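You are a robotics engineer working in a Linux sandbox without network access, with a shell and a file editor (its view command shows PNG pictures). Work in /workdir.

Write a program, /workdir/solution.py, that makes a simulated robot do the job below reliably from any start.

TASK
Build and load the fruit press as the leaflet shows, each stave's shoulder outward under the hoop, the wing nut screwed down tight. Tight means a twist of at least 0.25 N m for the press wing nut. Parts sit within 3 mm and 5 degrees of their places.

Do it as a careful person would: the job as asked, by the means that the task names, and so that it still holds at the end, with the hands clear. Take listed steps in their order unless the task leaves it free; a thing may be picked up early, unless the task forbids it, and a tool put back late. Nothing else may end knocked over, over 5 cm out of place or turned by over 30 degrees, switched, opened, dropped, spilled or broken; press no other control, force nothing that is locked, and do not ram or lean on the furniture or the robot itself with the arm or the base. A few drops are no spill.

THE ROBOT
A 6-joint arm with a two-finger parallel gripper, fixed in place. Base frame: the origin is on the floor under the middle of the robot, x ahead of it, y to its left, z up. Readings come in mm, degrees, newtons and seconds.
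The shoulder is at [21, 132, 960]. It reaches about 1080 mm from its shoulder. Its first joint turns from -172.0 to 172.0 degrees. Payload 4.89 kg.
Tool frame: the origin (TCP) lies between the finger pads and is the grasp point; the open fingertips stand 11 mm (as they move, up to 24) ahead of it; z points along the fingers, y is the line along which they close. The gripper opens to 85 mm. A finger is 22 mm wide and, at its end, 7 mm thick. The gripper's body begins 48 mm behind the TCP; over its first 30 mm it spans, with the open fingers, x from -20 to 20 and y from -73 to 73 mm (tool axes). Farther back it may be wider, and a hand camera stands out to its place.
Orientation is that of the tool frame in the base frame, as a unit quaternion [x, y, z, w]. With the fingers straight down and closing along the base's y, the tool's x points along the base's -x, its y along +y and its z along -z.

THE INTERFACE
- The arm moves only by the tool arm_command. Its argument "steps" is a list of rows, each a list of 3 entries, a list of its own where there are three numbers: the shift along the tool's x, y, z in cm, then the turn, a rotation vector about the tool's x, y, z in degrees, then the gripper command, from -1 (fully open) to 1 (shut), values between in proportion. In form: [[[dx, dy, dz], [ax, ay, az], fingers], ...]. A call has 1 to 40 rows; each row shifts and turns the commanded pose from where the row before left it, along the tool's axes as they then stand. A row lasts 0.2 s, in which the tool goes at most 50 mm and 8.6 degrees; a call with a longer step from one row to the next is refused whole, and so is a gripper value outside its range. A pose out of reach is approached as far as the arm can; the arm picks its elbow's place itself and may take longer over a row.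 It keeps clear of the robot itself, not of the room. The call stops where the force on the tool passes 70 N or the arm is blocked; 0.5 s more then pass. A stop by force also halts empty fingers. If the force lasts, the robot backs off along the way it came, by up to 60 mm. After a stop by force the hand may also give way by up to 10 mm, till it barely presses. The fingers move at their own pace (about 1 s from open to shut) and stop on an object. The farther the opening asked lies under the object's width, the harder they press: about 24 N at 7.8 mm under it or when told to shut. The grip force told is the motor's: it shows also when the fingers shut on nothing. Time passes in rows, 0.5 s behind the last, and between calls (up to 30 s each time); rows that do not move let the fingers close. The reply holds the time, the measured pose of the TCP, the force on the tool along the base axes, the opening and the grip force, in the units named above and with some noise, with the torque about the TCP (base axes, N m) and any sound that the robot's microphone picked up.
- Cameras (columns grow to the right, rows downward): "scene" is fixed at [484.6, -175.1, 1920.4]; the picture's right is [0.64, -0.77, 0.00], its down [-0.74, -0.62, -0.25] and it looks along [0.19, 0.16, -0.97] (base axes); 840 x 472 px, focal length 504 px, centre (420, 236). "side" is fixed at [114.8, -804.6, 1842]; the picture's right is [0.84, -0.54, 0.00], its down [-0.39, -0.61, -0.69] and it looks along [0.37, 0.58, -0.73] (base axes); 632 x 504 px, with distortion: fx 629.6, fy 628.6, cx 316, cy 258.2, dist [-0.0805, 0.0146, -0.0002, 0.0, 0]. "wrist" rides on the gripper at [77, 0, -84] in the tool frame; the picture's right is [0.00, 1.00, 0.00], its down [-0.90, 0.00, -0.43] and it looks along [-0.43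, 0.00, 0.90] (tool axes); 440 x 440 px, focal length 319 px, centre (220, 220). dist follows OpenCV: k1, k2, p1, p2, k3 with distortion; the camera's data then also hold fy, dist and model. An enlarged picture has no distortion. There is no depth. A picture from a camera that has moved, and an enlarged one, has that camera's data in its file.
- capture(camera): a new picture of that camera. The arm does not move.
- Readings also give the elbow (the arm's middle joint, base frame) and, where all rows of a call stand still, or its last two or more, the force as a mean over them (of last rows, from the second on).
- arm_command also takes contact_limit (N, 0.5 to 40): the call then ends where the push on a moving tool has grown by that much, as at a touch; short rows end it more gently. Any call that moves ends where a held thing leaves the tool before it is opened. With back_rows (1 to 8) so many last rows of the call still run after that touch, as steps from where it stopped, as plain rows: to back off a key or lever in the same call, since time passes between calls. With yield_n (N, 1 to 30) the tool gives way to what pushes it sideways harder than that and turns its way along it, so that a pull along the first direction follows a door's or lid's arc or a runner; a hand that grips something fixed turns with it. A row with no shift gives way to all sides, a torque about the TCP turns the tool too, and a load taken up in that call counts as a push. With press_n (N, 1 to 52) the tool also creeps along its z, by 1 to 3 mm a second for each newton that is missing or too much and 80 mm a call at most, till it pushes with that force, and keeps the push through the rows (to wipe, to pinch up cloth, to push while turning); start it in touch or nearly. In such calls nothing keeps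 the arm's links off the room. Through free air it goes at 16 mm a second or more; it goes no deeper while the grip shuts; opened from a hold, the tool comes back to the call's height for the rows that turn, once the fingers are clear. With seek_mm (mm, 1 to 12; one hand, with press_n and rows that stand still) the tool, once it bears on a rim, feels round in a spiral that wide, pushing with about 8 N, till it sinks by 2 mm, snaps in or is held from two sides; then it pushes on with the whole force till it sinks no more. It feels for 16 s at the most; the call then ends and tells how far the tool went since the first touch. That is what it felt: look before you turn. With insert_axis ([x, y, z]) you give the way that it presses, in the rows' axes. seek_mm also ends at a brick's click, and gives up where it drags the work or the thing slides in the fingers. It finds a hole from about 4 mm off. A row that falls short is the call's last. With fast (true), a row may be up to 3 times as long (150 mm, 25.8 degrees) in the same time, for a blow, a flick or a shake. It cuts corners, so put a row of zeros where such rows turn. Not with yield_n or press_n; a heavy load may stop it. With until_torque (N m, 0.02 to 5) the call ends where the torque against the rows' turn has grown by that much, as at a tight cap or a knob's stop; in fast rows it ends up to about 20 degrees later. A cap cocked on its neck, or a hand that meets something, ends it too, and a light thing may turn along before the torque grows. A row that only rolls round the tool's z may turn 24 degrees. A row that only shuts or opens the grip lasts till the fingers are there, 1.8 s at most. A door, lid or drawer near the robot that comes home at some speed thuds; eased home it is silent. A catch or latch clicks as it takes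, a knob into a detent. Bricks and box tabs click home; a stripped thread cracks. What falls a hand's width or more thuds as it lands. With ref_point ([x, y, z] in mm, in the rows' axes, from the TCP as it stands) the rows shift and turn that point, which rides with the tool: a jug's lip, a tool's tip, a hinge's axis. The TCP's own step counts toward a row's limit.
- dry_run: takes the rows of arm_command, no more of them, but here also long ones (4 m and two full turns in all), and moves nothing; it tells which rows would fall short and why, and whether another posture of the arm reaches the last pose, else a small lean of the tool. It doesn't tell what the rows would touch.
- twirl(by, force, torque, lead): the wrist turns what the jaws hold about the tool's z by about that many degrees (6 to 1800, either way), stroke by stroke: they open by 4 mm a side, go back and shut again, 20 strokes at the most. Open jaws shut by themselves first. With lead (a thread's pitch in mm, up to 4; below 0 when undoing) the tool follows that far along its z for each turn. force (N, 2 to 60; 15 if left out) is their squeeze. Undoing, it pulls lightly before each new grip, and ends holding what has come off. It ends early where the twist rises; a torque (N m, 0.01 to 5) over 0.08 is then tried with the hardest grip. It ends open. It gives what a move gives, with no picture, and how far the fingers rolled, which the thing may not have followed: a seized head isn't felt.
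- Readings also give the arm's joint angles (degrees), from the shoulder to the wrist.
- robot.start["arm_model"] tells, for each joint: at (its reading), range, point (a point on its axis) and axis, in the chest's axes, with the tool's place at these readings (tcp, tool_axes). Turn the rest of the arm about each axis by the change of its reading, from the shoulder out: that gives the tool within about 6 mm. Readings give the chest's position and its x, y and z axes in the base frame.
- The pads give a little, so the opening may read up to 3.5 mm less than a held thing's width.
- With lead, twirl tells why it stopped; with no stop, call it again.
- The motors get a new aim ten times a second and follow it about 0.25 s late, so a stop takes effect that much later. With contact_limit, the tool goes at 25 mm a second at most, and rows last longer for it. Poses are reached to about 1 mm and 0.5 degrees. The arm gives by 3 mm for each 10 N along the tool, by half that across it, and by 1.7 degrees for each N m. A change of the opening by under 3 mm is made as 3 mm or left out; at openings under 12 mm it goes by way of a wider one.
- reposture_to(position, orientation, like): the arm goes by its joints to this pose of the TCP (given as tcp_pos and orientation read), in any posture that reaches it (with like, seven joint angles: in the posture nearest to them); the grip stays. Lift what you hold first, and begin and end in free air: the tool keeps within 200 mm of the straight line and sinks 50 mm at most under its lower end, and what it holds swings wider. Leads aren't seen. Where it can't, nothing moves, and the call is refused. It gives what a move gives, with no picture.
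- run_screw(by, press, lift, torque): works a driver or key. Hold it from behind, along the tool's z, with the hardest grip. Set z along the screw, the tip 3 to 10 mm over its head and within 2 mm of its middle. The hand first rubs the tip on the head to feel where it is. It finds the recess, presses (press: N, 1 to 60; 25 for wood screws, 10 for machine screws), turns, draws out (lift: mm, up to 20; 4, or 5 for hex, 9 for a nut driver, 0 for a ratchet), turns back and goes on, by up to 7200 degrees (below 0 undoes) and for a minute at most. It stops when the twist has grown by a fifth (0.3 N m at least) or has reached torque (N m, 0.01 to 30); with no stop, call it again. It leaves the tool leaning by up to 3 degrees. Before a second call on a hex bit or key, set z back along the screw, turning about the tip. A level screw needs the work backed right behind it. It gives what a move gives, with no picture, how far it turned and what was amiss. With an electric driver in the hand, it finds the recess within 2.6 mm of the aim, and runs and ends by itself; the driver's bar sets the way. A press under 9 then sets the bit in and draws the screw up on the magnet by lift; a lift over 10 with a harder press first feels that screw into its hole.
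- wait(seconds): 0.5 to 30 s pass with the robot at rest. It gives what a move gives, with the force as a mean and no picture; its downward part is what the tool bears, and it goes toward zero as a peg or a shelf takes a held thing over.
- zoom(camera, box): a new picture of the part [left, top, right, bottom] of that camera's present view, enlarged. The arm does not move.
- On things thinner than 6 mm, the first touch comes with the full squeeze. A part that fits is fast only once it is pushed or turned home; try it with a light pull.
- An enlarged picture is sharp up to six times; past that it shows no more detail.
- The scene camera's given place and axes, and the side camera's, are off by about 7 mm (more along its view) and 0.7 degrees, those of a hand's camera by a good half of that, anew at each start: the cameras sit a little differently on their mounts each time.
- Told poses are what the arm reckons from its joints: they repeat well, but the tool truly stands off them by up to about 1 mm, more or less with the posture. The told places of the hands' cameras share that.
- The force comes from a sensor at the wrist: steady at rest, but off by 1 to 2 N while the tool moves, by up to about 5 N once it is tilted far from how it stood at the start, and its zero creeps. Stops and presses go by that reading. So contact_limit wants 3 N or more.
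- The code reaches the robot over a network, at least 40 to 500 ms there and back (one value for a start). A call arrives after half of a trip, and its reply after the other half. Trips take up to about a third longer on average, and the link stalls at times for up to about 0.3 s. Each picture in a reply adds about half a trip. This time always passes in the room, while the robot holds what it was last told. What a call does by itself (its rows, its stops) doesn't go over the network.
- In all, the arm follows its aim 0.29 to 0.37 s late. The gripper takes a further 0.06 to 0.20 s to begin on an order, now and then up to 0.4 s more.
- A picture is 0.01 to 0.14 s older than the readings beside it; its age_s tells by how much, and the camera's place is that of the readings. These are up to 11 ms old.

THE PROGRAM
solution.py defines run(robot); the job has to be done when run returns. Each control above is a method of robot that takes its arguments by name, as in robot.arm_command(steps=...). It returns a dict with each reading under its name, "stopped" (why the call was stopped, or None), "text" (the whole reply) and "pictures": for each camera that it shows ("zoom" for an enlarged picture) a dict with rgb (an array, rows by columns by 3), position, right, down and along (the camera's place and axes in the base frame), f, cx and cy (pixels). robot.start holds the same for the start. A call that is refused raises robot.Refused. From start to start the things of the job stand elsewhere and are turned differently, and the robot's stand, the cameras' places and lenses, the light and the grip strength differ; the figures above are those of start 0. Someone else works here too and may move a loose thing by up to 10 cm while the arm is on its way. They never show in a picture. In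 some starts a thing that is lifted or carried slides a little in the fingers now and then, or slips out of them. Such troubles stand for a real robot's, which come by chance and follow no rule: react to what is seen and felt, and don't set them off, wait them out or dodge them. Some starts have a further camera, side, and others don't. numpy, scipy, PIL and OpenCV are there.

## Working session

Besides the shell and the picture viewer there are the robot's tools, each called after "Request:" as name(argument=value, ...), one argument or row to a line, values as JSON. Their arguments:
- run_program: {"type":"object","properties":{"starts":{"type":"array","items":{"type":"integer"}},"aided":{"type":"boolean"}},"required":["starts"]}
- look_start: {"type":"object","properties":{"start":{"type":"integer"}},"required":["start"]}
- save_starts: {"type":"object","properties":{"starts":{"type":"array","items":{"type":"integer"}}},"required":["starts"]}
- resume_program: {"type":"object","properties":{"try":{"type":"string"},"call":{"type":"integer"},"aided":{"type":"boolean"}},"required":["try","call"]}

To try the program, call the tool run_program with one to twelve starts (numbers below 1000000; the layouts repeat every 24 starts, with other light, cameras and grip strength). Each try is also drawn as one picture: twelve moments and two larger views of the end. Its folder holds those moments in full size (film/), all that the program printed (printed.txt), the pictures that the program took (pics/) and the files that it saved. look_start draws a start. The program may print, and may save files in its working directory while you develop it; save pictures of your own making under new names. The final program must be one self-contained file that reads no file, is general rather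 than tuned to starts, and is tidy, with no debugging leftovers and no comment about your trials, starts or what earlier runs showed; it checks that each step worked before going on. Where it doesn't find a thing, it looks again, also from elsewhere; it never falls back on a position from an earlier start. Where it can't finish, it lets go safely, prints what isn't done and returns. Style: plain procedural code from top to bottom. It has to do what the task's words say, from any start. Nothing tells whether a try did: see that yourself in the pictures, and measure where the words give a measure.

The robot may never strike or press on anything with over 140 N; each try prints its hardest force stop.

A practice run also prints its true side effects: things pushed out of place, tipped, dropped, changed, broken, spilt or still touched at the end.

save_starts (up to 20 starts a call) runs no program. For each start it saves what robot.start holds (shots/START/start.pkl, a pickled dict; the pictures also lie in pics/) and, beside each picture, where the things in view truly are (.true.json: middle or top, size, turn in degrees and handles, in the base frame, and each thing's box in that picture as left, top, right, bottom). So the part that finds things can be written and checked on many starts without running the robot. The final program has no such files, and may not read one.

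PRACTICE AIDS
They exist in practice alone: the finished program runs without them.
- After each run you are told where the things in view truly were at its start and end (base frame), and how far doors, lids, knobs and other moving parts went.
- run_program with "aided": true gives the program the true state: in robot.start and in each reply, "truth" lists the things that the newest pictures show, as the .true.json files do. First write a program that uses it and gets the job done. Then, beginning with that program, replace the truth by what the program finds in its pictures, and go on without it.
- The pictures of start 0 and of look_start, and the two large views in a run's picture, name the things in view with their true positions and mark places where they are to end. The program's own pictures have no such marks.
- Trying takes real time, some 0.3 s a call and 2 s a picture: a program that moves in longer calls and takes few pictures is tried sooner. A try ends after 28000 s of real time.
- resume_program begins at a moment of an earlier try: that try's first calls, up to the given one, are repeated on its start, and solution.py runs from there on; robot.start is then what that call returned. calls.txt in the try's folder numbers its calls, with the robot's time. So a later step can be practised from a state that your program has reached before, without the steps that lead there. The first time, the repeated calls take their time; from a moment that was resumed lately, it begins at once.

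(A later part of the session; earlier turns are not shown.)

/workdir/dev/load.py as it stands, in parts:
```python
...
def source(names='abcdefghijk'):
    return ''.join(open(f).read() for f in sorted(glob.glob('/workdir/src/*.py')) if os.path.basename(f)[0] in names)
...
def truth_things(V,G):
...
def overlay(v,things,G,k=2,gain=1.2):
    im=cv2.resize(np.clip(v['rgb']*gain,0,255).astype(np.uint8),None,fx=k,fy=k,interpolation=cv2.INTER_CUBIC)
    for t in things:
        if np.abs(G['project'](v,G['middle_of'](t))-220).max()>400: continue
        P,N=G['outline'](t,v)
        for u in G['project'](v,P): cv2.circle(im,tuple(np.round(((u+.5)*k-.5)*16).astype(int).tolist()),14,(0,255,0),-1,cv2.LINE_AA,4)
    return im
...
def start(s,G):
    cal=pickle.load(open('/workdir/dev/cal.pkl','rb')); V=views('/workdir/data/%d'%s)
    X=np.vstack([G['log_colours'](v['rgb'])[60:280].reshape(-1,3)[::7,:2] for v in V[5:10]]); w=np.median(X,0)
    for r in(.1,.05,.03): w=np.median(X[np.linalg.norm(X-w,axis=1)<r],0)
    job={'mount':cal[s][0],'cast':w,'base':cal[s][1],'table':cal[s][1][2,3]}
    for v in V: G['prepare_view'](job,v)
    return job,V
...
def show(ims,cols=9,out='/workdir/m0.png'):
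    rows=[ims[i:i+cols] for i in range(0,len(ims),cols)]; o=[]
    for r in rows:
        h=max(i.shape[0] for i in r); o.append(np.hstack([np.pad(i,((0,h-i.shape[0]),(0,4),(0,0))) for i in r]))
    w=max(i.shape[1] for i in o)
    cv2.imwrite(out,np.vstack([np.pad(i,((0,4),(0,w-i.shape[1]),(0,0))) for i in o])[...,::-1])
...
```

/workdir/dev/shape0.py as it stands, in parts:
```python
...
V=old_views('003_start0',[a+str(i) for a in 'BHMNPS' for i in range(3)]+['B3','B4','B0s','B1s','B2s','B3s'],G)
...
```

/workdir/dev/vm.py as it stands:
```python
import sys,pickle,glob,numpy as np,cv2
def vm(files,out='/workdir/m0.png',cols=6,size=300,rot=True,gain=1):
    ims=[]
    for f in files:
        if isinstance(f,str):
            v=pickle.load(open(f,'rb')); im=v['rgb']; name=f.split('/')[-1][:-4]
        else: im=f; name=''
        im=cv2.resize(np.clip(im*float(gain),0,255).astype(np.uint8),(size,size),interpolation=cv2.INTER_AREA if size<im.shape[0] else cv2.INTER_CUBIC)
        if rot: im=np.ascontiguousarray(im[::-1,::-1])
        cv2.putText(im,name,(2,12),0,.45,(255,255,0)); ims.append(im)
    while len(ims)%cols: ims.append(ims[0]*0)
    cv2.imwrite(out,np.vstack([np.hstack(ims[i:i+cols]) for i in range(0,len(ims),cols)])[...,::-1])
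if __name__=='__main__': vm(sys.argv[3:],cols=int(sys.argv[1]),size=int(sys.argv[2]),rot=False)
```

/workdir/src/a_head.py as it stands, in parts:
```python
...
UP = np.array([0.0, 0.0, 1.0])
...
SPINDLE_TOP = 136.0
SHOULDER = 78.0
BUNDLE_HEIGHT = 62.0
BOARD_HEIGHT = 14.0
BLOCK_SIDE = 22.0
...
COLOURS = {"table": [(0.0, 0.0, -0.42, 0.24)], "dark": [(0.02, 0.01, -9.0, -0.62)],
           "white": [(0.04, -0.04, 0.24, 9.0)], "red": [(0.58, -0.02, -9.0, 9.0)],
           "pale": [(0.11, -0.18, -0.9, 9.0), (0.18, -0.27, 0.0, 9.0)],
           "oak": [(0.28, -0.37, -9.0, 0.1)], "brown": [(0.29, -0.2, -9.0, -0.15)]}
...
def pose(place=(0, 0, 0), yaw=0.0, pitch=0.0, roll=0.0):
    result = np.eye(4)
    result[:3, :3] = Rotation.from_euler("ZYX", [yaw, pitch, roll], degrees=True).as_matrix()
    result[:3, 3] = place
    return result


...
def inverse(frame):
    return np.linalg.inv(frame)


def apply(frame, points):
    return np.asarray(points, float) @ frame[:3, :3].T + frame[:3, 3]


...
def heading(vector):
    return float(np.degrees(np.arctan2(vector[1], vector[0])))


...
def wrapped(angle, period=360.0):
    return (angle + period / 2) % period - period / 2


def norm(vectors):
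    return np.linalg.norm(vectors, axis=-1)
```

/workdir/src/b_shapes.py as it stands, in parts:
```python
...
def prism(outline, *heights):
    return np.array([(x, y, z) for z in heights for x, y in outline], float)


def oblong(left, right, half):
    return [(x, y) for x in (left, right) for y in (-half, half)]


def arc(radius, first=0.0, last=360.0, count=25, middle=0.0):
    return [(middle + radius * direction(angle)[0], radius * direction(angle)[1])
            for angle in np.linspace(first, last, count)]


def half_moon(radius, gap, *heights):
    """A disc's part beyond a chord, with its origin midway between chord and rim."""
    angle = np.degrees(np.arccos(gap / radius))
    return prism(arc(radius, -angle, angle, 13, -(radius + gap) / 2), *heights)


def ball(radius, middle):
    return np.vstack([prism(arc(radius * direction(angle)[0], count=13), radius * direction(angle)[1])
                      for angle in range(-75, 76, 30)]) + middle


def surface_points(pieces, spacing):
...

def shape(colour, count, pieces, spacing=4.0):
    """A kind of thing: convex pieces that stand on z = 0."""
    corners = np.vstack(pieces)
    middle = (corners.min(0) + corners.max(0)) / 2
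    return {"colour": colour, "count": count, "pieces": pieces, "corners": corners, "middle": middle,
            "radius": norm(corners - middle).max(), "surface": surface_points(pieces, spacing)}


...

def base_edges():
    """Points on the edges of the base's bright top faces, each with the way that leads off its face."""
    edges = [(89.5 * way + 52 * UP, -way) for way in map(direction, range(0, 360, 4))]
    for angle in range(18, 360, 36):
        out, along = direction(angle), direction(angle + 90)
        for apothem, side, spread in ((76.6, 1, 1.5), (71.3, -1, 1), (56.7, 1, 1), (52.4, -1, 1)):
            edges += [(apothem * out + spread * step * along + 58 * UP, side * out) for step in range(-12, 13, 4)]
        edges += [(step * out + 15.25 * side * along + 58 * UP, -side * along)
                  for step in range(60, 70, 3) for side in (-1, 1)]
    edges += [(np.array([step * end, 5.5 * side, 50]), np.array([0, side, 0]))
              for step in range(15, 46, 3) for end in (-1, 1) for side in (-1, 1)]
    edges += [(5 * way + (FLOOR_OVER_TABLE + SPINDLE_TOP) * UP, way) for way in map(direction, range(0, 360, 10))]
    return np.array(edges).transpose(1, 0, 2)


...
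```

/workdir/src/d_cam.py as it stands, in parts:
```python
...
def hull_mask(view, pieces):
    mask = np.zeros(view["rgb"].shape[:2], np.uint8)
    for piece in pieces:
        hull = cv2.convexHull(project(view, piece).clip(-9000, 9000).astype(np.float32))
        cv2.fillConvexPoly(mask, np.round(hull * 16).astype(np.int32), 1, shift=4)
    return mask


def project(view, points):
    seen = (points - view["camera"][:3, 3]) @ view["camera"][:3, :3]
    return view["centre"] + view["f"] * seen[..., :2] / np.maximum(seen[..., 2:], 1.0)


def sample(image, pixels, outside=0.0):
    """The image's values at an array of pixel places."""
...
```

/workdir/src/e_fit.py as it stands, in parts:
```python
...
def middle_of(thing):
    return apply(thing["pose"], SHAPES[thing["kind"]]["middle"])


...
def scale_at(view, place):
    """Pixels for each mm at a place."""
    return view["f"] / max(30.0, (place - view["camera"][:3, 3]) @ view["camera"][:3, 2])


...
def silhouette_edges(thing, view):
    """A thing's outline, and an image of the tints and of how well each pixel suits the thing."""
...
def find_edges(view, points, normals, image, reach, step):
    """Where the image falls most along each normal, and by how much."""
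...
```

View /workdir/m0.png

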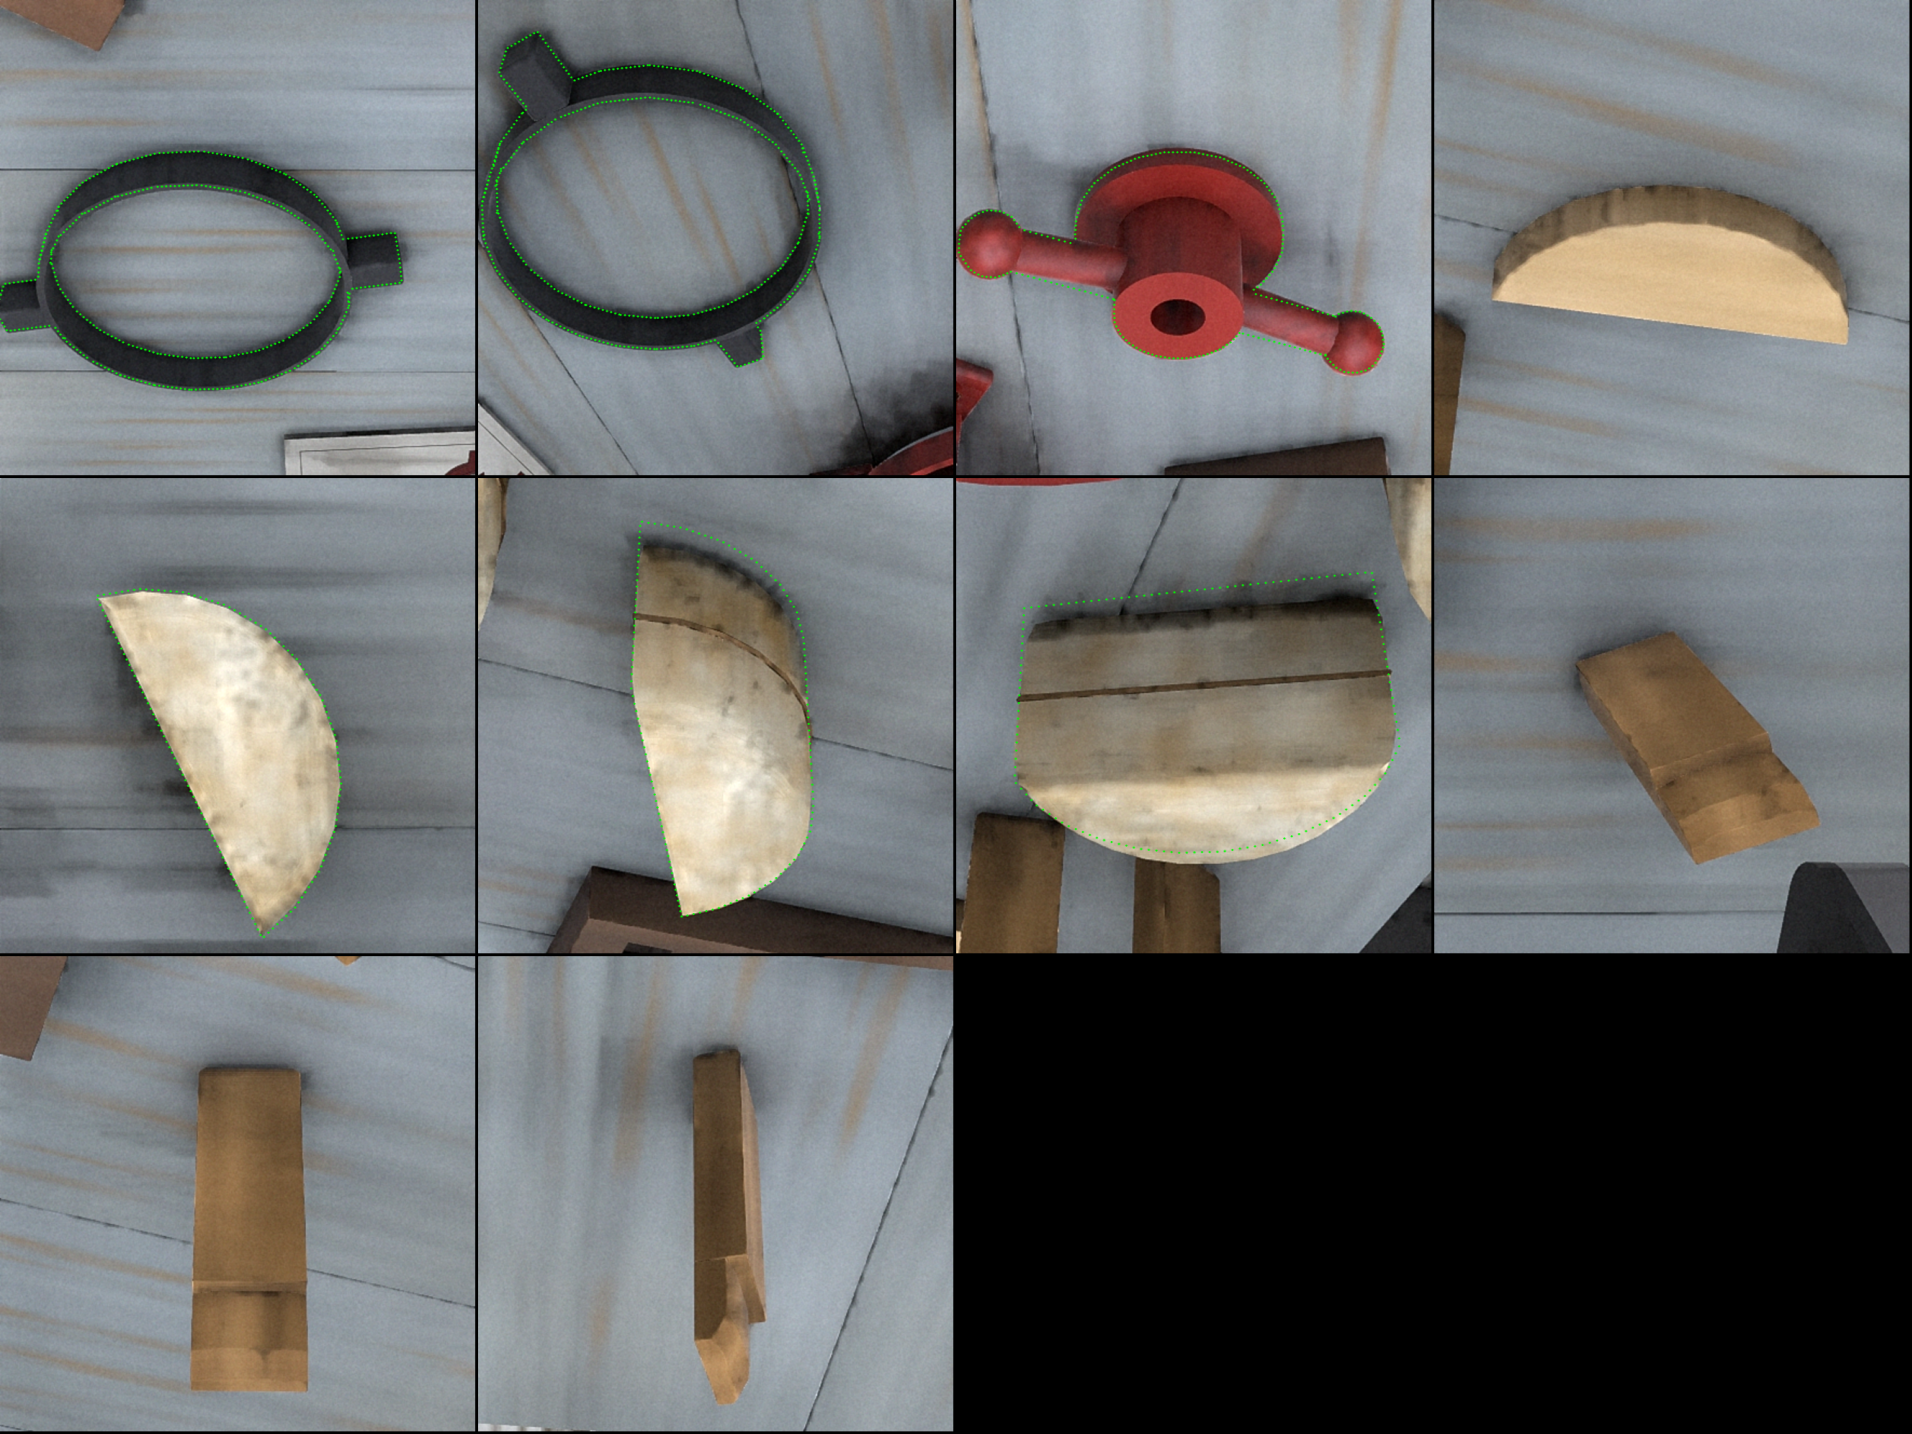

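```bash
cd /workdir/dev && cat > shape1.py <<'E'
exec(open('shape0.py').read().split("if __name__")[0])
from scipy.optimize import minimize
def offs(t,vs):
    o=[]
    for v in vs:
        P,N,im=silhouette_edges(t,v); sc=scale_at(v,middle_of(t)); u,f=find_edges(v,P,N,im,2.5*sc,2.)
        d=((u-project(v,P))*N).sum(1)/sc; o.append(np.where(f>.15,d,np.nan))
    return np.concatenate(o)
def opt(k,kind,x,y,yaw,make,p0,vs=None):
    vs=vs or [V[k+str(i)] for i in range(3)]
    def th(p):
        SHAPES[kind]['pieces']=make(*p[3:]); return {'kind':kind,'pose':pose((p[0],p[1],739.8),p[2])}
    p=np.r_[x,y,yaw,p0].astype(float)
    def cost(p):
        d=offs(th(p),vs); return np.nanmean(np.log1p((d/.3)**2))+.002*np.sum((p[3:]-p0)**2)
    c=cost(p)
    for st in (1,1,.5,.5,.25,.25,.12):
        for i in range(len(p)):
            for s in(1,-1):
                while True:
                    q=p.copy(); q[i]+=s*st; cq=cost(q)
                    if cq<c: p,c=q,cq
                    else: break
    print(kind,p,round(c,3),np.nanmedian(np.abs(offs(th(p),vs))).round(2)); return [overlay(v,[th(p)],G,1.2,1.4) for v in vs]
ims=[]
ims+=opt('S','stave',890,425,-161,lambda a,b,sh,t,ch,top,x0,x1,w,fc:[np.vstack([prism(oblong(-a+1.5,a-1.5,b-1.5),0),prism(oblong(-a,a,b),fc,sh)]),np.vstack([prism(oblong(-a,t-1.7,b)+[(t-.4,-7.5),(t,0),(t-.4,7.5)],sh,ch),prism(oblong(x0,x1,w),top)])],[7,15,78,3,95,102,-7,-3,15,2])
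def bundle(R,g,h,r0,z0,r1,z1):
    def lay(rad,gap,z):
        a=np.degrees(np.arccos(gap/rad)); return prism(arc(rad,-a,a,13,-29.5),z)
    return [np.vstack([lay(R-r0,g+r0*.5,0),lay(R,g,z0),lay(R,g,h-z1),lay(R-r1,g+r1*.5,h)])]
ims+=opt('P','pulp bundle',655,130,116,bundle,[50,9,61,3,6,3,6])
def board(R,g,h):
    a=np.degrees(np.arccos(g/R)); return [prism(arc(R,-a,a,13,-31),0,h)]
ims+=opt('M','board',669,455,-172,board,[53,9,13])[1:]
opt('H','hoop',889,-293.4,101.5,lambda a,b,h,l,w:[prism(arc(a,an,an+15,2)+arc(b,an,an+15,2),0,h) for an in range(0,360,15)]+[prism(oblong(71*s,l*s,w),0,h) for s in(-1,1)],[68.5,71.5,18,94,7])
opt('N','wing nut',632.4,-203.2,-22.8,lambda R,r,h,ra,za,rb,xb:[prism(arc(R),0,6),prism(arc(r),6,h),prism(arc(ra,count=13),-xb,xb)[:,::-1]+za*UP,ball(rb,(-xb,0,za)),ball(rb,(xb,0,za))],[30,18,34,6,26,9,54])
show(ims,4)
im=cv2.imread('../m0.png'); cv2.imwrite('../m0.png',cv2.resize(im,None,fx=.8,fy=.8,interpolation=cv2.INTER_AREA))
E
python shape1.py
```

```text
[ 4.39 -0.43 -2.78  1.07 -0.8  -0.71] [760.72 -48.37 735.75]
[-3.16 -5.32 -2.53  0.01  0.07 -0.2 ] [759.64 -49.62 739.77]
[663.05 450.71 747.  ] [649.72 127.24 770.  ] [879.87 417.56 792.  ]
stave [ 889.75  424.75 -159.49    6.5    14.75   78.      3.13   95.62  102.62   -6.5    -2.88   14.75   -0.13] 0.439 0.18
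pulp bundle [654.38 130.5  116.    49.88   9.    60.     2.38   7.12   3.     9.5 ] 0.618 0.19
board [ 667.87  455.   -171.87   53.12    8.25   11.5 ] 0.494 0.13
hoop [ 888.5  -293.15  100.87   68.25   72.87   17.75   94.25    7.  ] 1.098 0.28
wing nut [ 632.4  -203.2   -22.55   30.     18.25   33.87    5.88   26.      9.38   54.  ] 0.907 0.18
```

View /workdir/m0.png

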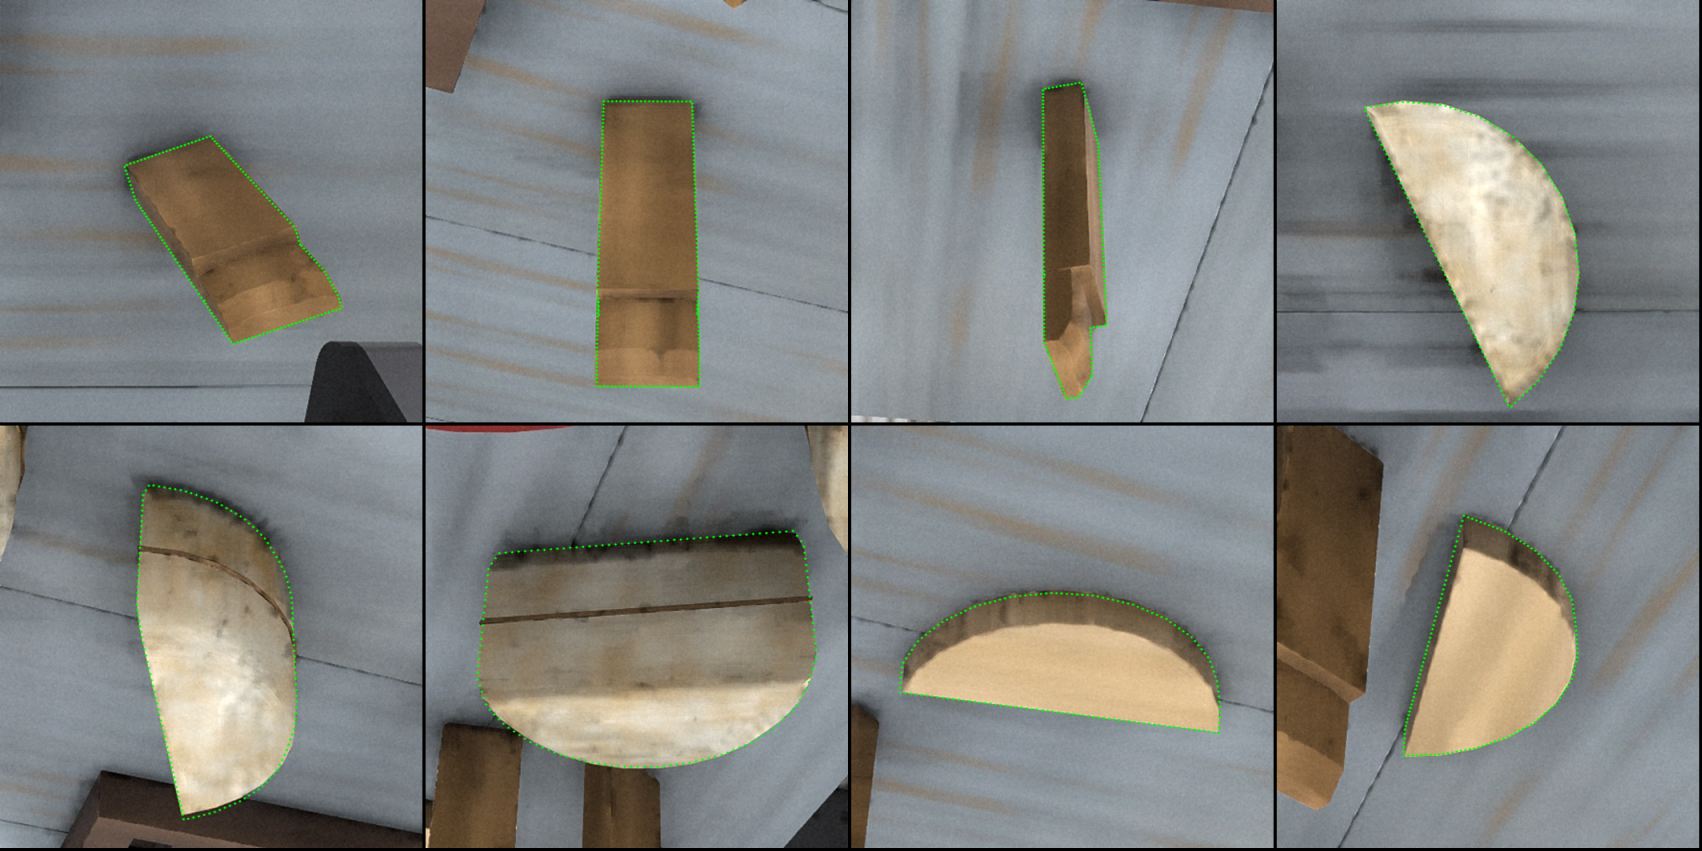

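```bash
cd /workdir && python - <<'E'
s=open('src/b_shapes.py').read()
a=s.index('def half_moon'); b=s.index('def ball')
s=s[:a]+'''def half_moon(radius, gap, middle, *heights):
    """A disc's part beyond a chord; the origin lies that middle's way from the disc's centre."""
    angle = np.degrees(np.arccos(gap / radius))
    return prism(arc(radius, -angle, angle, 13, -middle), *heights)


'''+s[b:]
a=s.index('def shape('); b=s.index('def base_edges')
s=s[:a]+'''def shape(colour, count, pieces, turns=(), spacing=4.0):
    """A kind of thing: convex pieces that stand on z = 0, and the turns that leave it looking the same."""
    corners = np.vstack(pieces)
    middle = (corners.min(0) + corners.max(0)) / 2
    surface = surface_points(pieces, spacing)
    chance = np.random.default_rng(0)
    cloud = chance.uniform(corners.min(0) - 10, corners.max(0) + 10, (6000, 3))
    planes = [ConvexHull(piece).equations for piece in pieces]
    depth = np.min([(cloud @ plane[:, :3].T + plane[:, 3]).max(1) for plane in planes], axis=0)
    return {"colour": colour, "count": count, "pieces": pieces, "corners": corners, "middle": middle,
            "radius": norm(corners - middle).max(), "surface": surface,
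            "inner": cloud[depth < 0][:50], "shell": cloud[(depth > 4) & (depth < 10) & (cloud[:, 2] > 0)][:70],
            "twins": [pose(middle, *turn) @ pose(-middle) for turn in ((0, 0, 0), *turns)]}


FLIP = [(0, 0, 180)]
TONGUE = oblong(-6.7, 1.4, 14.8) + [(2.7, -7.5), (3.1, 0), (2.7, 7.5)]
SHAPES = {
    "base": shape("red", 1, [prism(arc(94, count=49), 0, 52), prism(arc(80.5, count=11), 52, 58),
                             prism(oblong(-118, -117, 8) + oblong(-91, -90, 15), 28, 40)]
                  + [apply(pose(yaw=angle), prism(oblong(88, 112, 12), 0, 7)) for angle in (0, 120, 240)], (), 5),
    "spindle": shape("steel", 1, [prism(arc(7, count=13), 0, SPINDLE_TOP)], (), 3),
    "leaflet": shape("white", 1, [np.vstack([prism(oblong(0, 8, 210), 0), prism(oblong(160, 168, 210), 248)])], (), 8),
    "rack": shape("brown", 1, [prism(oblong(-53, 53, 116), 0, 24)], (), 5),
    "pulp bundle": shape("pale", 2, [np.vstack([half_moon(47.3, 10.3, 29.5, 0, BUNDLE_HEIGHT),
                                                half_moon(50, 9, 29.5, 8, BUNDLE_HEIGHT - 8)])], FLIP),
    "board": shape("pale", 2, [half_moon(53, 8.6, 31, 0, BOARD_HEIGHT)], FLIP),
    "stave": shape("oak", 10, [np.vstack([prism(oblong(-5.3, 5.3, 13.4), 0), prism(oblong(-6.7, 6.7, 14.8), 1, SHOULDER)]),
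                               np.vstack([prism(TONGUE, SHOULDER, 95.6), prism(oblong(-6.7, -3, 14.8), 102.6)])]),
    "hoop": shape("dark", 1, [prism(arc(68.4, angle, angle + 15, 2) + arc(72.4, angle, angle + 15, 2), 0, 18)
                              for angle in range(0, 360, 15)]
                  + [prism(oblong(71 * side, 94 * side, 7), 0, 18) for side in (-1, 1)], FLIP),
    "block": shape("brown", 4, [prism(oblong(-39, 39, 11), 0, BLOCK_SIDE)], [(0, 0, 90), (0, 0, 180), (0, 0, 270)]),
    "wing nut": shape("red", 1, [prism(arc(30), 0, 6), prism(arc(18.1), 6, 34),
                                 prism(arc(6, count=13), -54, 54)[:, ::-1] + 26 * UP,
                                 ball(9.3, (-54, 0, 26)), ball(9.3, (54, 0, 26))]),
}


'''+s[b:]
open('src/b_shapes.py','w').write(s)
s=open('src/a_head.py').read()
s=s.replace("BUNDLE_HEIGHT = 62.0","BUNDLE_HEIGHT = 60.0").replace("BOARD_HEIGHT = 14.0","BOARD_HEIGHT = 12.0")
open('src/a_head.py','w').write(s)
E
cat > src/f_find.py <<'E'


# ---------------------------------------------------------------- finding things

def evidence(views, images, low, high, cell):
    """For each cell of a box, the mean of the images over the views that show it."""
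    count = np.ceil((np.array(high) - low) / cell).astype(int) + 1
    total = np.zeros((count[2], count[0], count[1], 2), np.float32)
    for view, image in zip(views, images):
        lens = np.array([[view["f"], 0, view["centre"][0]], [0, view["f"], view["centre"][1]], [0, 0, 1]])
        lens = lens @ inverse(view["camera"])[:3]
        both = np.dstack([image * view["clear"], view["clear"]])
        for k, layer in enumerate(total):
            warp = lens @ [[0, cell, low[0]], [cell, 0, low[1]], [0, 0, low[2] + k * cell], [0, 0, 1]]
            layer += cv2.warpPerspective(both, warp, layer.shape[1::-1], flags=cv2.WARP_INVERSE_MAP + cv2.INTER_LINEAR)
    return (total[..., 0] / np.maximum(total[..., 1], 1.7)).transpose(1, 2, 0)


def cover(things, views, anew=True):
    """Marks in each view how far off the known things are, and which colours they account for."""
    for view in views:
        if anew:
            view["depth"] = np.full(view["clear"].shape, 9000, np.float32)
            view["known"] = {name: np.zeros(view["clear"].shape, np.uint8) for name in COLOURS}
        for thing in things:
            kind = SHAPES[thing["kind"]]
            mask = cv2.dilate(hull_mask(view, [apply(thing["pose"], piece) for piece in kind["pieces"]]), np.ones((5, 5)))
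            for name in {"oak": ("oak", "brown"), "white": ("white", "pale", "red", "brown"), "steel": ("dark",)
                         }.get(kind["colour"], (kind["colour"],)):
                view["known"][name] |= mask
            if thing["kind"] not in ("leaflet", "rack"):
                distance = norm(middle_of(thing) - view["camera"][:3, 3])
                view["depth"][(mask > 0) & (view["depth"] > distance)] = distance


def judge(thing, views):
    """How much of a thing's outline and surface the pictures bear out, and how much of it they show."""
    kind = SHAPES[thing["kind"]]
    hits, fills, sights = [], [], 0.0
    for view in views:
        nearer = view["depth"] < norm(middle_of(thing) - view["camera"][:3, 3]) - 10
        free = view["clear"] * ~nearer
        points, normals, image = silhouette_edges(thing, view)
        scale = scale_at(view, middle_of(thing))
        pixels = project(view, points)
        shown = sample(free, pixels) > 0.9
        found, falls = find_edges(view, points, normals, image, 2.5 * max(1.0, scale), max(2.0, scale))
        hits.append((np.minimum(falls / 0.2, 1) / (1 + (norm(found - pixels) / max(1.1, 0.9 * scale)) ** 4))[shown])
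        pixels = project(view, apply(thing["pose"], kind["inner"]))
        fills.append(sample(view["colours"][kind["colour"]], pixels)[sample(free, pixels) > 0.9])
        sights += shown.mean() if len(shown) else 0.0
    thing["match"], thing["fill"] = (np.concatenate(part).sum() / (len(np.concatenate(part)) + 1) for part in (hits, fills))
    thing["sights"] = sights
    return thing["match"] * min(1.0, thing["fill"] / 0.7)


def guess_pose(job, name, volume, low, cell, seed, upright):
    """A random search for the pose round a seed that best fills the volume."""
    kind, chance = SHAPES[name], job["chance"]
    probes = np.vstack([kind["inner"], kind["shell"]]) - kind["middle"]
    weights = np.r_[np.full(len(kind["inner"]), 1 / len(kind["inner"])), np.full(len(kind["shell"]), -0.7 / len(kind["shell"]))]
    count, axes = (1500, UP) if upright else (8000, np.ones(3))
    turns = Rotation.from_rotvec(np.outer(chance.uniform(0, 2 * np.pi, count), UP)) if upright else Rotation.random(count, chance)
    places = seed - turns.apply(chance.choice(kind["inner"], count) - kind["middle"])
    for jitter in (6.0, 4.0, 3.0, 2.0, 1.0, 0.0):
        turned = (turns.as_matrix().astype(np.float32) @ probes.T.astype(np.float32)).transpose(0, 2, 1)
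        floor = job["table"] - turned[:, :len(kind["inner"]), 2].min(1)
        places[:, 2] = job["table"] + kind["middle"][2] if upright else np.maximum(places[:, 2], floor)
        cells = np.clip(np.round((turned + (places - low)[:, None]) / cell).astype(int), 0, np.array(volume.shape) - 1)
        order = np.argsort(-(volume[cells[..., 0], cells[..., 1], cells[..., 2]] @ weights))
        keep = np.repeat(order[:count // 60], 20)
        places = places[keep] + chance.normal(0, jitter, (len(keep), 3))
        wobble = chance.normal(0, jitter / (12 if name == "stave" and upright else kind["radius"]), (len(keep), 3))
        turns = Rotation.from_rotvec(wobble * axes) * turns[keep]
    result = np.eye(4)
    result[:3, :3], result[:3, 3] = turns[0].as_matrix(), places[0]
    if upright:
        result[2, 3] = job["table"] + kind["middle"][2]
    return result @ pose(-kind["middle"])


def settle(name, guess, views, upright):
    """Fits a guess and its look-alikes to the pictures; gives the best, with its score."""
    middle = SHAPES[name]["middle"]
    turns = [(0, 0, 0)]
    if name == "stave":
        turns = [(yaw, 0, roll) for yaw in ((0, 180, 50, 230, 130, 310) if upright else (0, 180, 90, 270))
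                 for roll in ((0,) if upright else (0, 180))]
    spread = (8, 8, 2, 0.7, 0.7, 30) if upright else (15, 15, 15, 20, 20, 20)
    tries = []
    for turn in turns:
        thing = {"kind": name, "pose": guess @ pose(middle, *turn) @ pose(-middle)}
        fit(thing, views, spread, (12, 8, 5, 3, 2) if name in ("leaflet", "rack") else (5, 3, 2, 1.5))
        tries.append((judge(thing, views), thing))
    score, thing = max(tries, key=lambda entry: entry[0])
    thing["pose"] = max((thing["pose"] @ twin for twin in SHAPES[name]["twins"]), key=lambda frame: frame[2, 2])
    return score, thing


def showing(views, place, most=4):
    """The views that show a place best."""
    def merit(view):
        pixel = project(view, place)
        return sample(view["clear"], pixel[None])[0] * scale_at(view, place) * (1 - norm(pixel - 220) / 500)
    return sorted((view for view in views if merit(view) > 0), key=merit, reverse=True)[:most]


def search(job, views, names, low, high, cell=4.0):
    """Adds things of these kinds, all of one colour, that the views show and that are not known yet."""
    colour, tried, misses = SHAPES[names[0]]["colour"], [], 0
    volume = None
    while misses < 4:
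        if volume is None:
            images = [view["colours"][colour] * (1 - np.float32(0.6) * view["known"][colour]) for view in views]
            volume = evidence(views, images, low, high, cell)
            grid = np.stack(np.indices(volume.shape), axis=-1) * cell + low
            seeds = ndimage.uniform_filter(volume, 3 if colour == "dark" else 4) * on_table(job, grid[:, :, :1])
        for place in tried:
            seeds[norm(grid[:, :, 0, :2] - place[:2]) < 25] = 0
        if seeds.max() < 0.55:
            return
        seed = grid.reshape(-1, 3)[seeds.argmax()]
        near = showing(views, seed)
        score = 0.0
        for upright in (True, False):
            if score < 0.7 and (upright or names[0] not in FIXTURES):
                for name in names:
                    guess = guess_pose(job, name, volume, low, cell, seed, upright)
                    rating, found = settle(name, guess, near, upright)
                    if rating - 0.08 * (not upright) > score:
                        score, thing = rating, found
        if score > 0.45 and not any(overlap(thing, other) for other in job["things"]):
            job["things"].append(thing)
            cover([thing], views, anew=False)
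            volume = None
            if names[0] in FIXTURES:
                return
        else:
            tried.append(seed)
            misses += 1


def overlap(thing, other):
    """Whether two things would take up the same room."""
    if norm(middle_of(thing) - middle_of(other)) > SHAPES[thing["kind"]]["radius"] + SHAPES[other["kind"]]["radius"]:
        return False
    points = apply(inverse(other["pose"]) @ thing["pose"], SHAPES[thing["kind"]]["inner"])
    planes = [ConvexHull(piece).equations for piece in SHAPES[other["kind"]]["pieces"]]
    return np.mean(np.min([(points @ plane[:, :3].T + plane[:, 3]).max(1) for plane in planes], axis=0) < 0) > 0.3


def on_table(job, points, margin=15.0):
    return (points[..., :2] @ job["edges"][:, :2].T + job["edges"][:, 2]).max(-1) < -margin


def map_table(job, views, low, high, cell=5.0):
    """Finds the table's edges as the hull of what has the table's colour."""
    bare = evidence(views, [view["colours"]["table"] for view in views], low, (*high[:2], low[2]), cell)[..., 0] > 0.5
    patches, _ = ndimage.label(ndimage.binary_opening(bare, iterations=2))
    cells = np.argwhere(patches == np.bincount(patches[patches > 0]).argmax())
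    job["edges"] = ConvexHull(cells * cell + low[:2]).equations
E
sed -i 's/^WOODS = .*/&\nFIXTURES = ("base", "spindle", "leaflet", "rack")/' src/a_head.py
cat > dev/find0.py <<'E'
from load import *
exec(source()); G=globals()
_settle=settle; LOG=[]
def settle(name,guess,views,upright):
    r=_settle(name,guess,views,upright); LOG.append((name,upright,r)); return r
for s in [int(a) for a in sys.argv[1:]] or range(24,36):
    job,V=start(s,G); V=V[:11]; t0=time.time(); LOG.clear()
    job['chance']=np.random.default_rng(1); job['things']=[{'kind':'base','pose':job['base']},{'kind':'spindle','pose':job['base']@pose((0,0,42))}]
    low=np.array([400,-800,job['table']]); high=np.array([1150,750,job['table']+110])
    map_table(job,V,low,high); cover(job['things'],V)
    for names in (['leaflet'],['rack'],['pulp bundle','board'],['stave'],['block'],['wing nut'],['hoop']):
        search(job,V,names,low+2*UP,high if names[0] not in('hoop','rack') else high-90*UP)
    T=truth_things(V,G); out=[]
    for t in job['things'][2:]:
        c=[q for q in T if q['kind']==t['kind']]; e=''
        if c:
            q=min(c,key=lambda q:norm(q['pose'][:3,3]-t['pose'][:3,3])); d=norm(q['pose'][:2,3]-t['pose'][:2,3]); a=wrapped(heading(t['pose'][:3,0])-heading(q['pose'][:3,0]),180 if t['kind']=='block' else 360)
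            if d<20: T=[x for x in T if x is not q]; e='(%.1f,%.0f)'%(d,a) if d>1.5 or abs(a)>3 else ''
            elif t['kind']!='block': e='GHOST%s'%t['pose'][:3,3].round()
        out.append('%s%d/%d%s%s'%(t['kind'][:2],t['match']*100,t['fill']*100,e,' TILT' if t['pose'][2,2]<.99 else ''))
    print(s,'%.0fs'%(time.time()-t0),len(LOG),' '.join(out),'MISSED' if T else '',[(t['kind'],t['pose'][:2,3]) for t in T])
    acc=[id(t) for t in job['things']]
    print('     rej',sorted(['%d%s%s'%(r[0]*100,n[:2],'' if u else '*') for n,u,r in LOG if id(r[1]) not in acc and r[0]>.3])[::-1])
if len(sys.argv)==2:
    show([overlay(v,job['things'],G,1) for v in V],4)
E
cd dev && python find0.py 25
```

```text
25 40s 88 ra92/91 pu92/91 pu93/91 bo95/92 st87/97(2.9,-7) st81/89 st89/83 st86/89(0.6,-3) st85/90(0.4,4) st80/86 st85/85 st77/88(2.2,1) st88/73(1.5,-1) st83/89(2.7,-0) st65/65 TILT st52/75 TILT st53/64 TILT bl81/97(3.7,-0) bl64/94 bl68/92 bl48/87 TILT wi93/97 ho65/96 MISSED [('board', array([645., 379.])), ('block', array([ 921., -200.]))]
     rej ['73ho*', '63ho', '63bo', '63bl*', '63bl*', '46st', '46ho*', '41st*', '40bl*', '39pu', '37pu*', '35st*', '34pu*', '33bl*', '32st', '31bo*', '30bl', '30bl']
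```

View /workdir/m0.png

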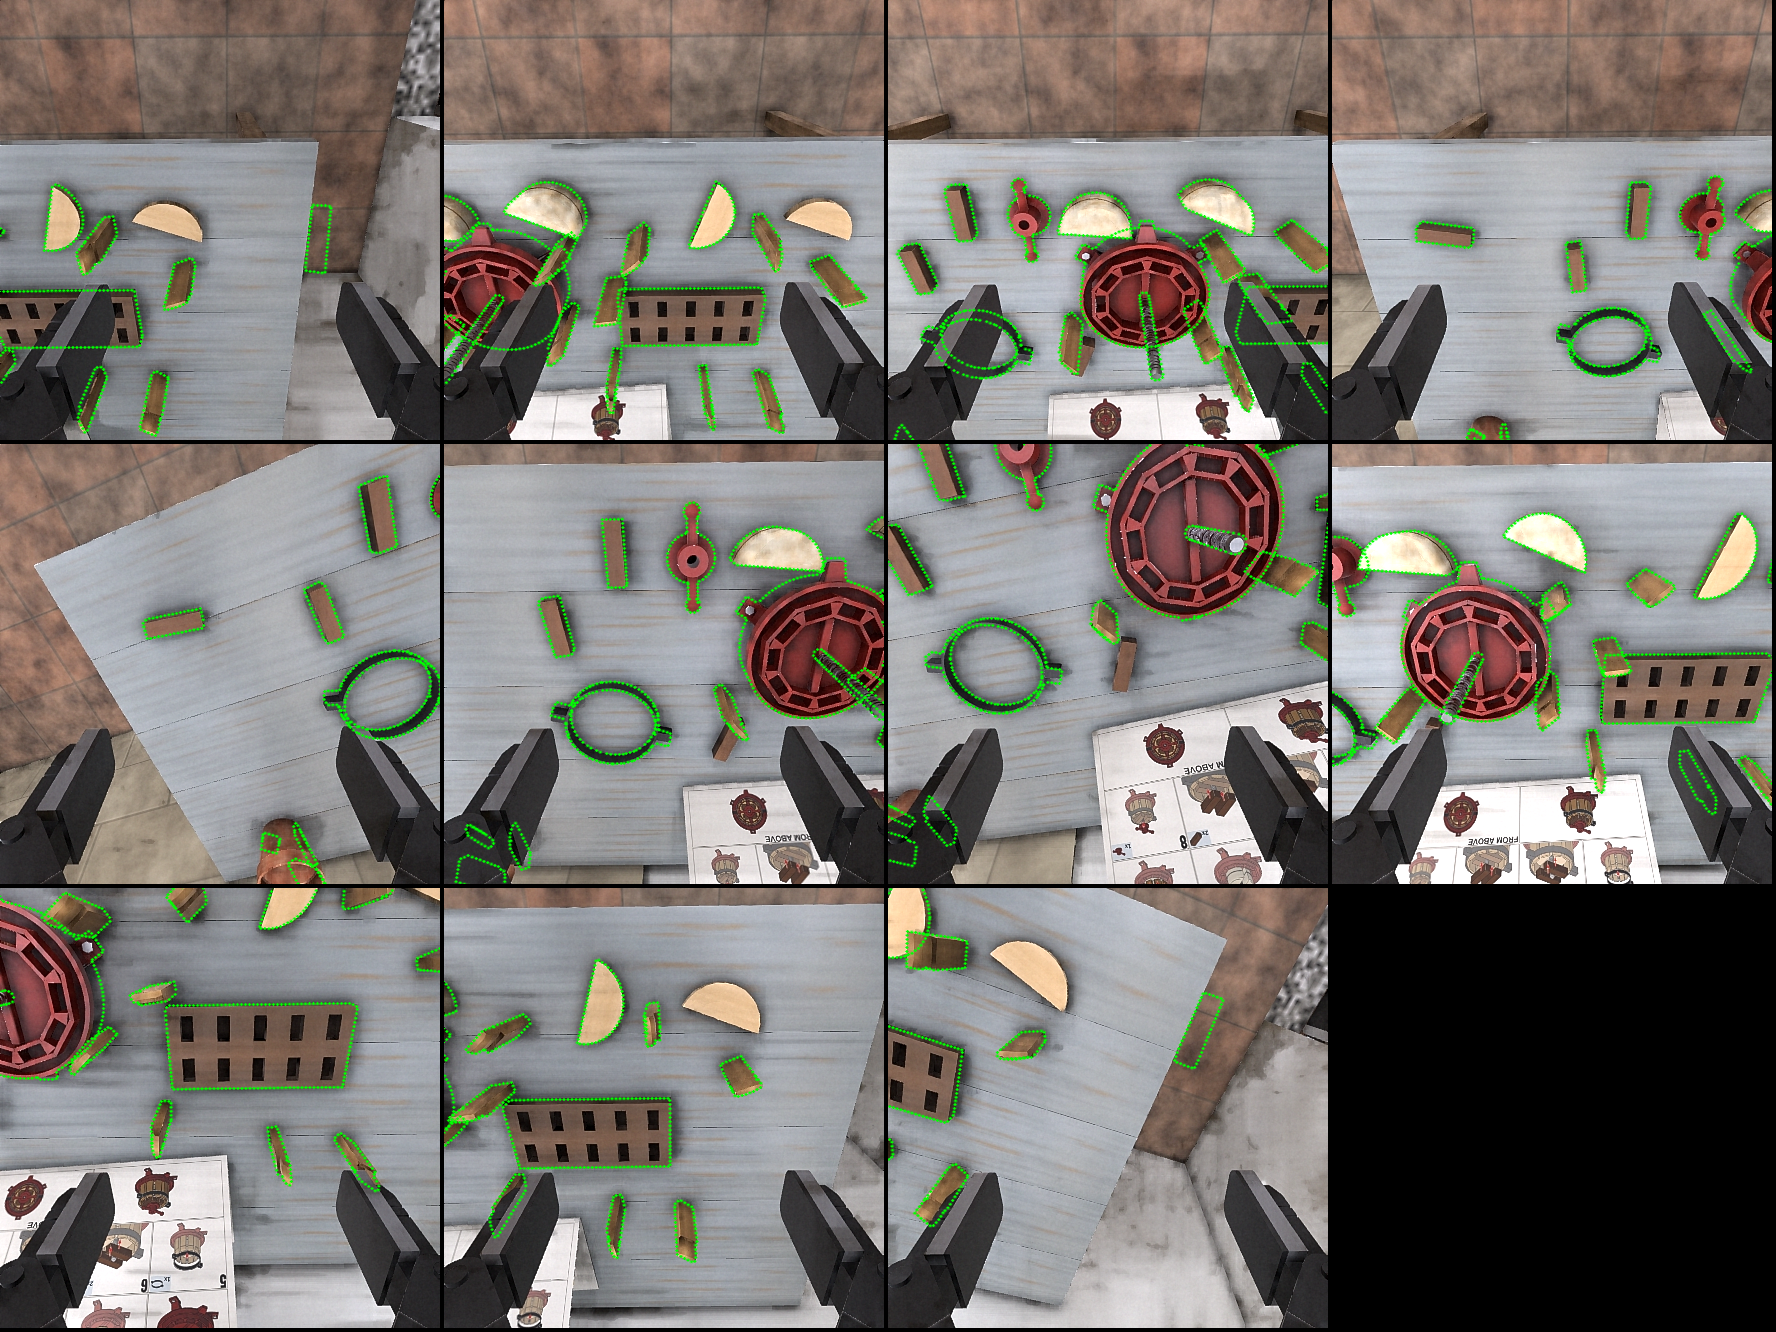

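```bash
cd /workdir/dev && cat > /tmp/t.py <<'E'
import sys; sys.path.insert(0,'/workdir/dev')
s=open('shape1.py').read(); exec(s[:s.index('ims=[]')])
vs=[V[k] for k in('B0','B1','B2','B3','B4')]
mk=lambda r0,r1,z1,z2,R,sx,sw,sz0,sz1,sw1:[np.vstack([prism(arc(r0,count=49),0),prism(arc(r1,count=49),z1),prism(arc(R,count=49),z2,52)]),prism(arc(80.5,count=11),52,58),prism(oblong(-sx,-sx+1,sw)+oblong(-91,-90,sw1),sz0,sz1)]+[apply(pose(yaw=a),prism(oblong(78,112,12),0,7)) for a in(0,120,240)]
ims=opt('B','base',759.6,-49.6,0,mk,[82,86,15,40,94,120,9,38,48,15],vs)
show(ims[:4],4); im=cv2.imread('../m0.png'); cv2.imwrite('../m0.png',cv2.resize(im,None,fx=.8,fy=.8,interpolation=cv2.INTER_AREA))
E
python /tmp/t.py
```

```text
[ 4.39 -0.43 -2.78  1.07 -0.8  -0.71] [760.72 -48.37 735.75]
[-3.16 -5.32 -2.53  0.01  0.07 -0.2 ] [759.64 -49.62 739.77]
[663.05 450.71 747.  ] [649.72 127.24 770.  ] [879.87 417.56 792.  ]
base [759.6  -49.6   -0.88  83.49  86.    15.    41.25  95.   119.12   8.12  38.25  48.88  18.12] 0.802 0.21
```

View /workdir/m0.png

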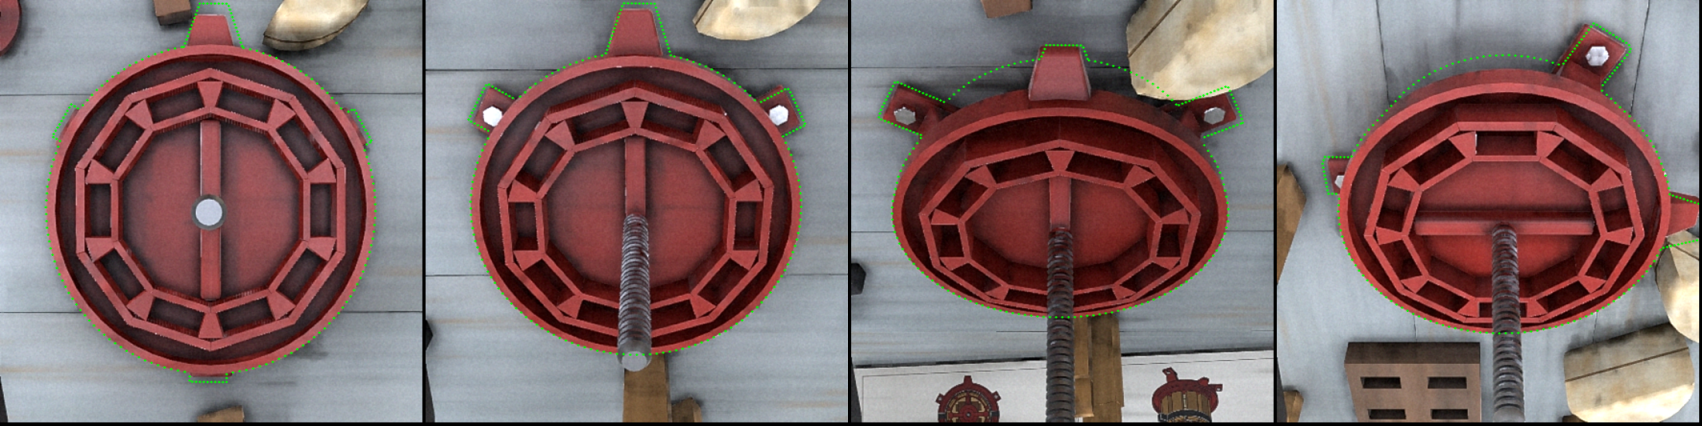

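```bash
cd /workdir/dev && cat > /tmp/t.py <<'E'
import sys; sys.path.insert(0,'/workdir/dev')
s=open('shape1.py').read(); exec(s[:s.index('ims=[]')])
vs=[V[k] for k in('B0','B1','B2','B3','B4')]
mk=lambda z2,R,sx,sw,sz0,sz1,sw1,fr,fw:[prism(arc(R,count=49),z2,52),prism(arc(80.5,count=11),52,58),prism(oblong(-sx,-sx+1,sw)+oblong(-91,-90,sw1),sz0,sz1)]+[apply(pose(yaw=a),p) for a in(0,120,240) for p in (prism(oblong(70,fr,fw),0,7),prism(oblong(66,86,10),7,30))]
ims=opt('B','base',759.6,-49.6,0,mk,[30,94.5,119,8,32,42,16,112,12],vs)
E
python /tmp/t.py | tail -1
```

```text
base [759.6  -49.6    1.25  28.    95.   122.5    8.5   33.12  41.74  16.5  114.37  12.  ] 0.816 0.21
```

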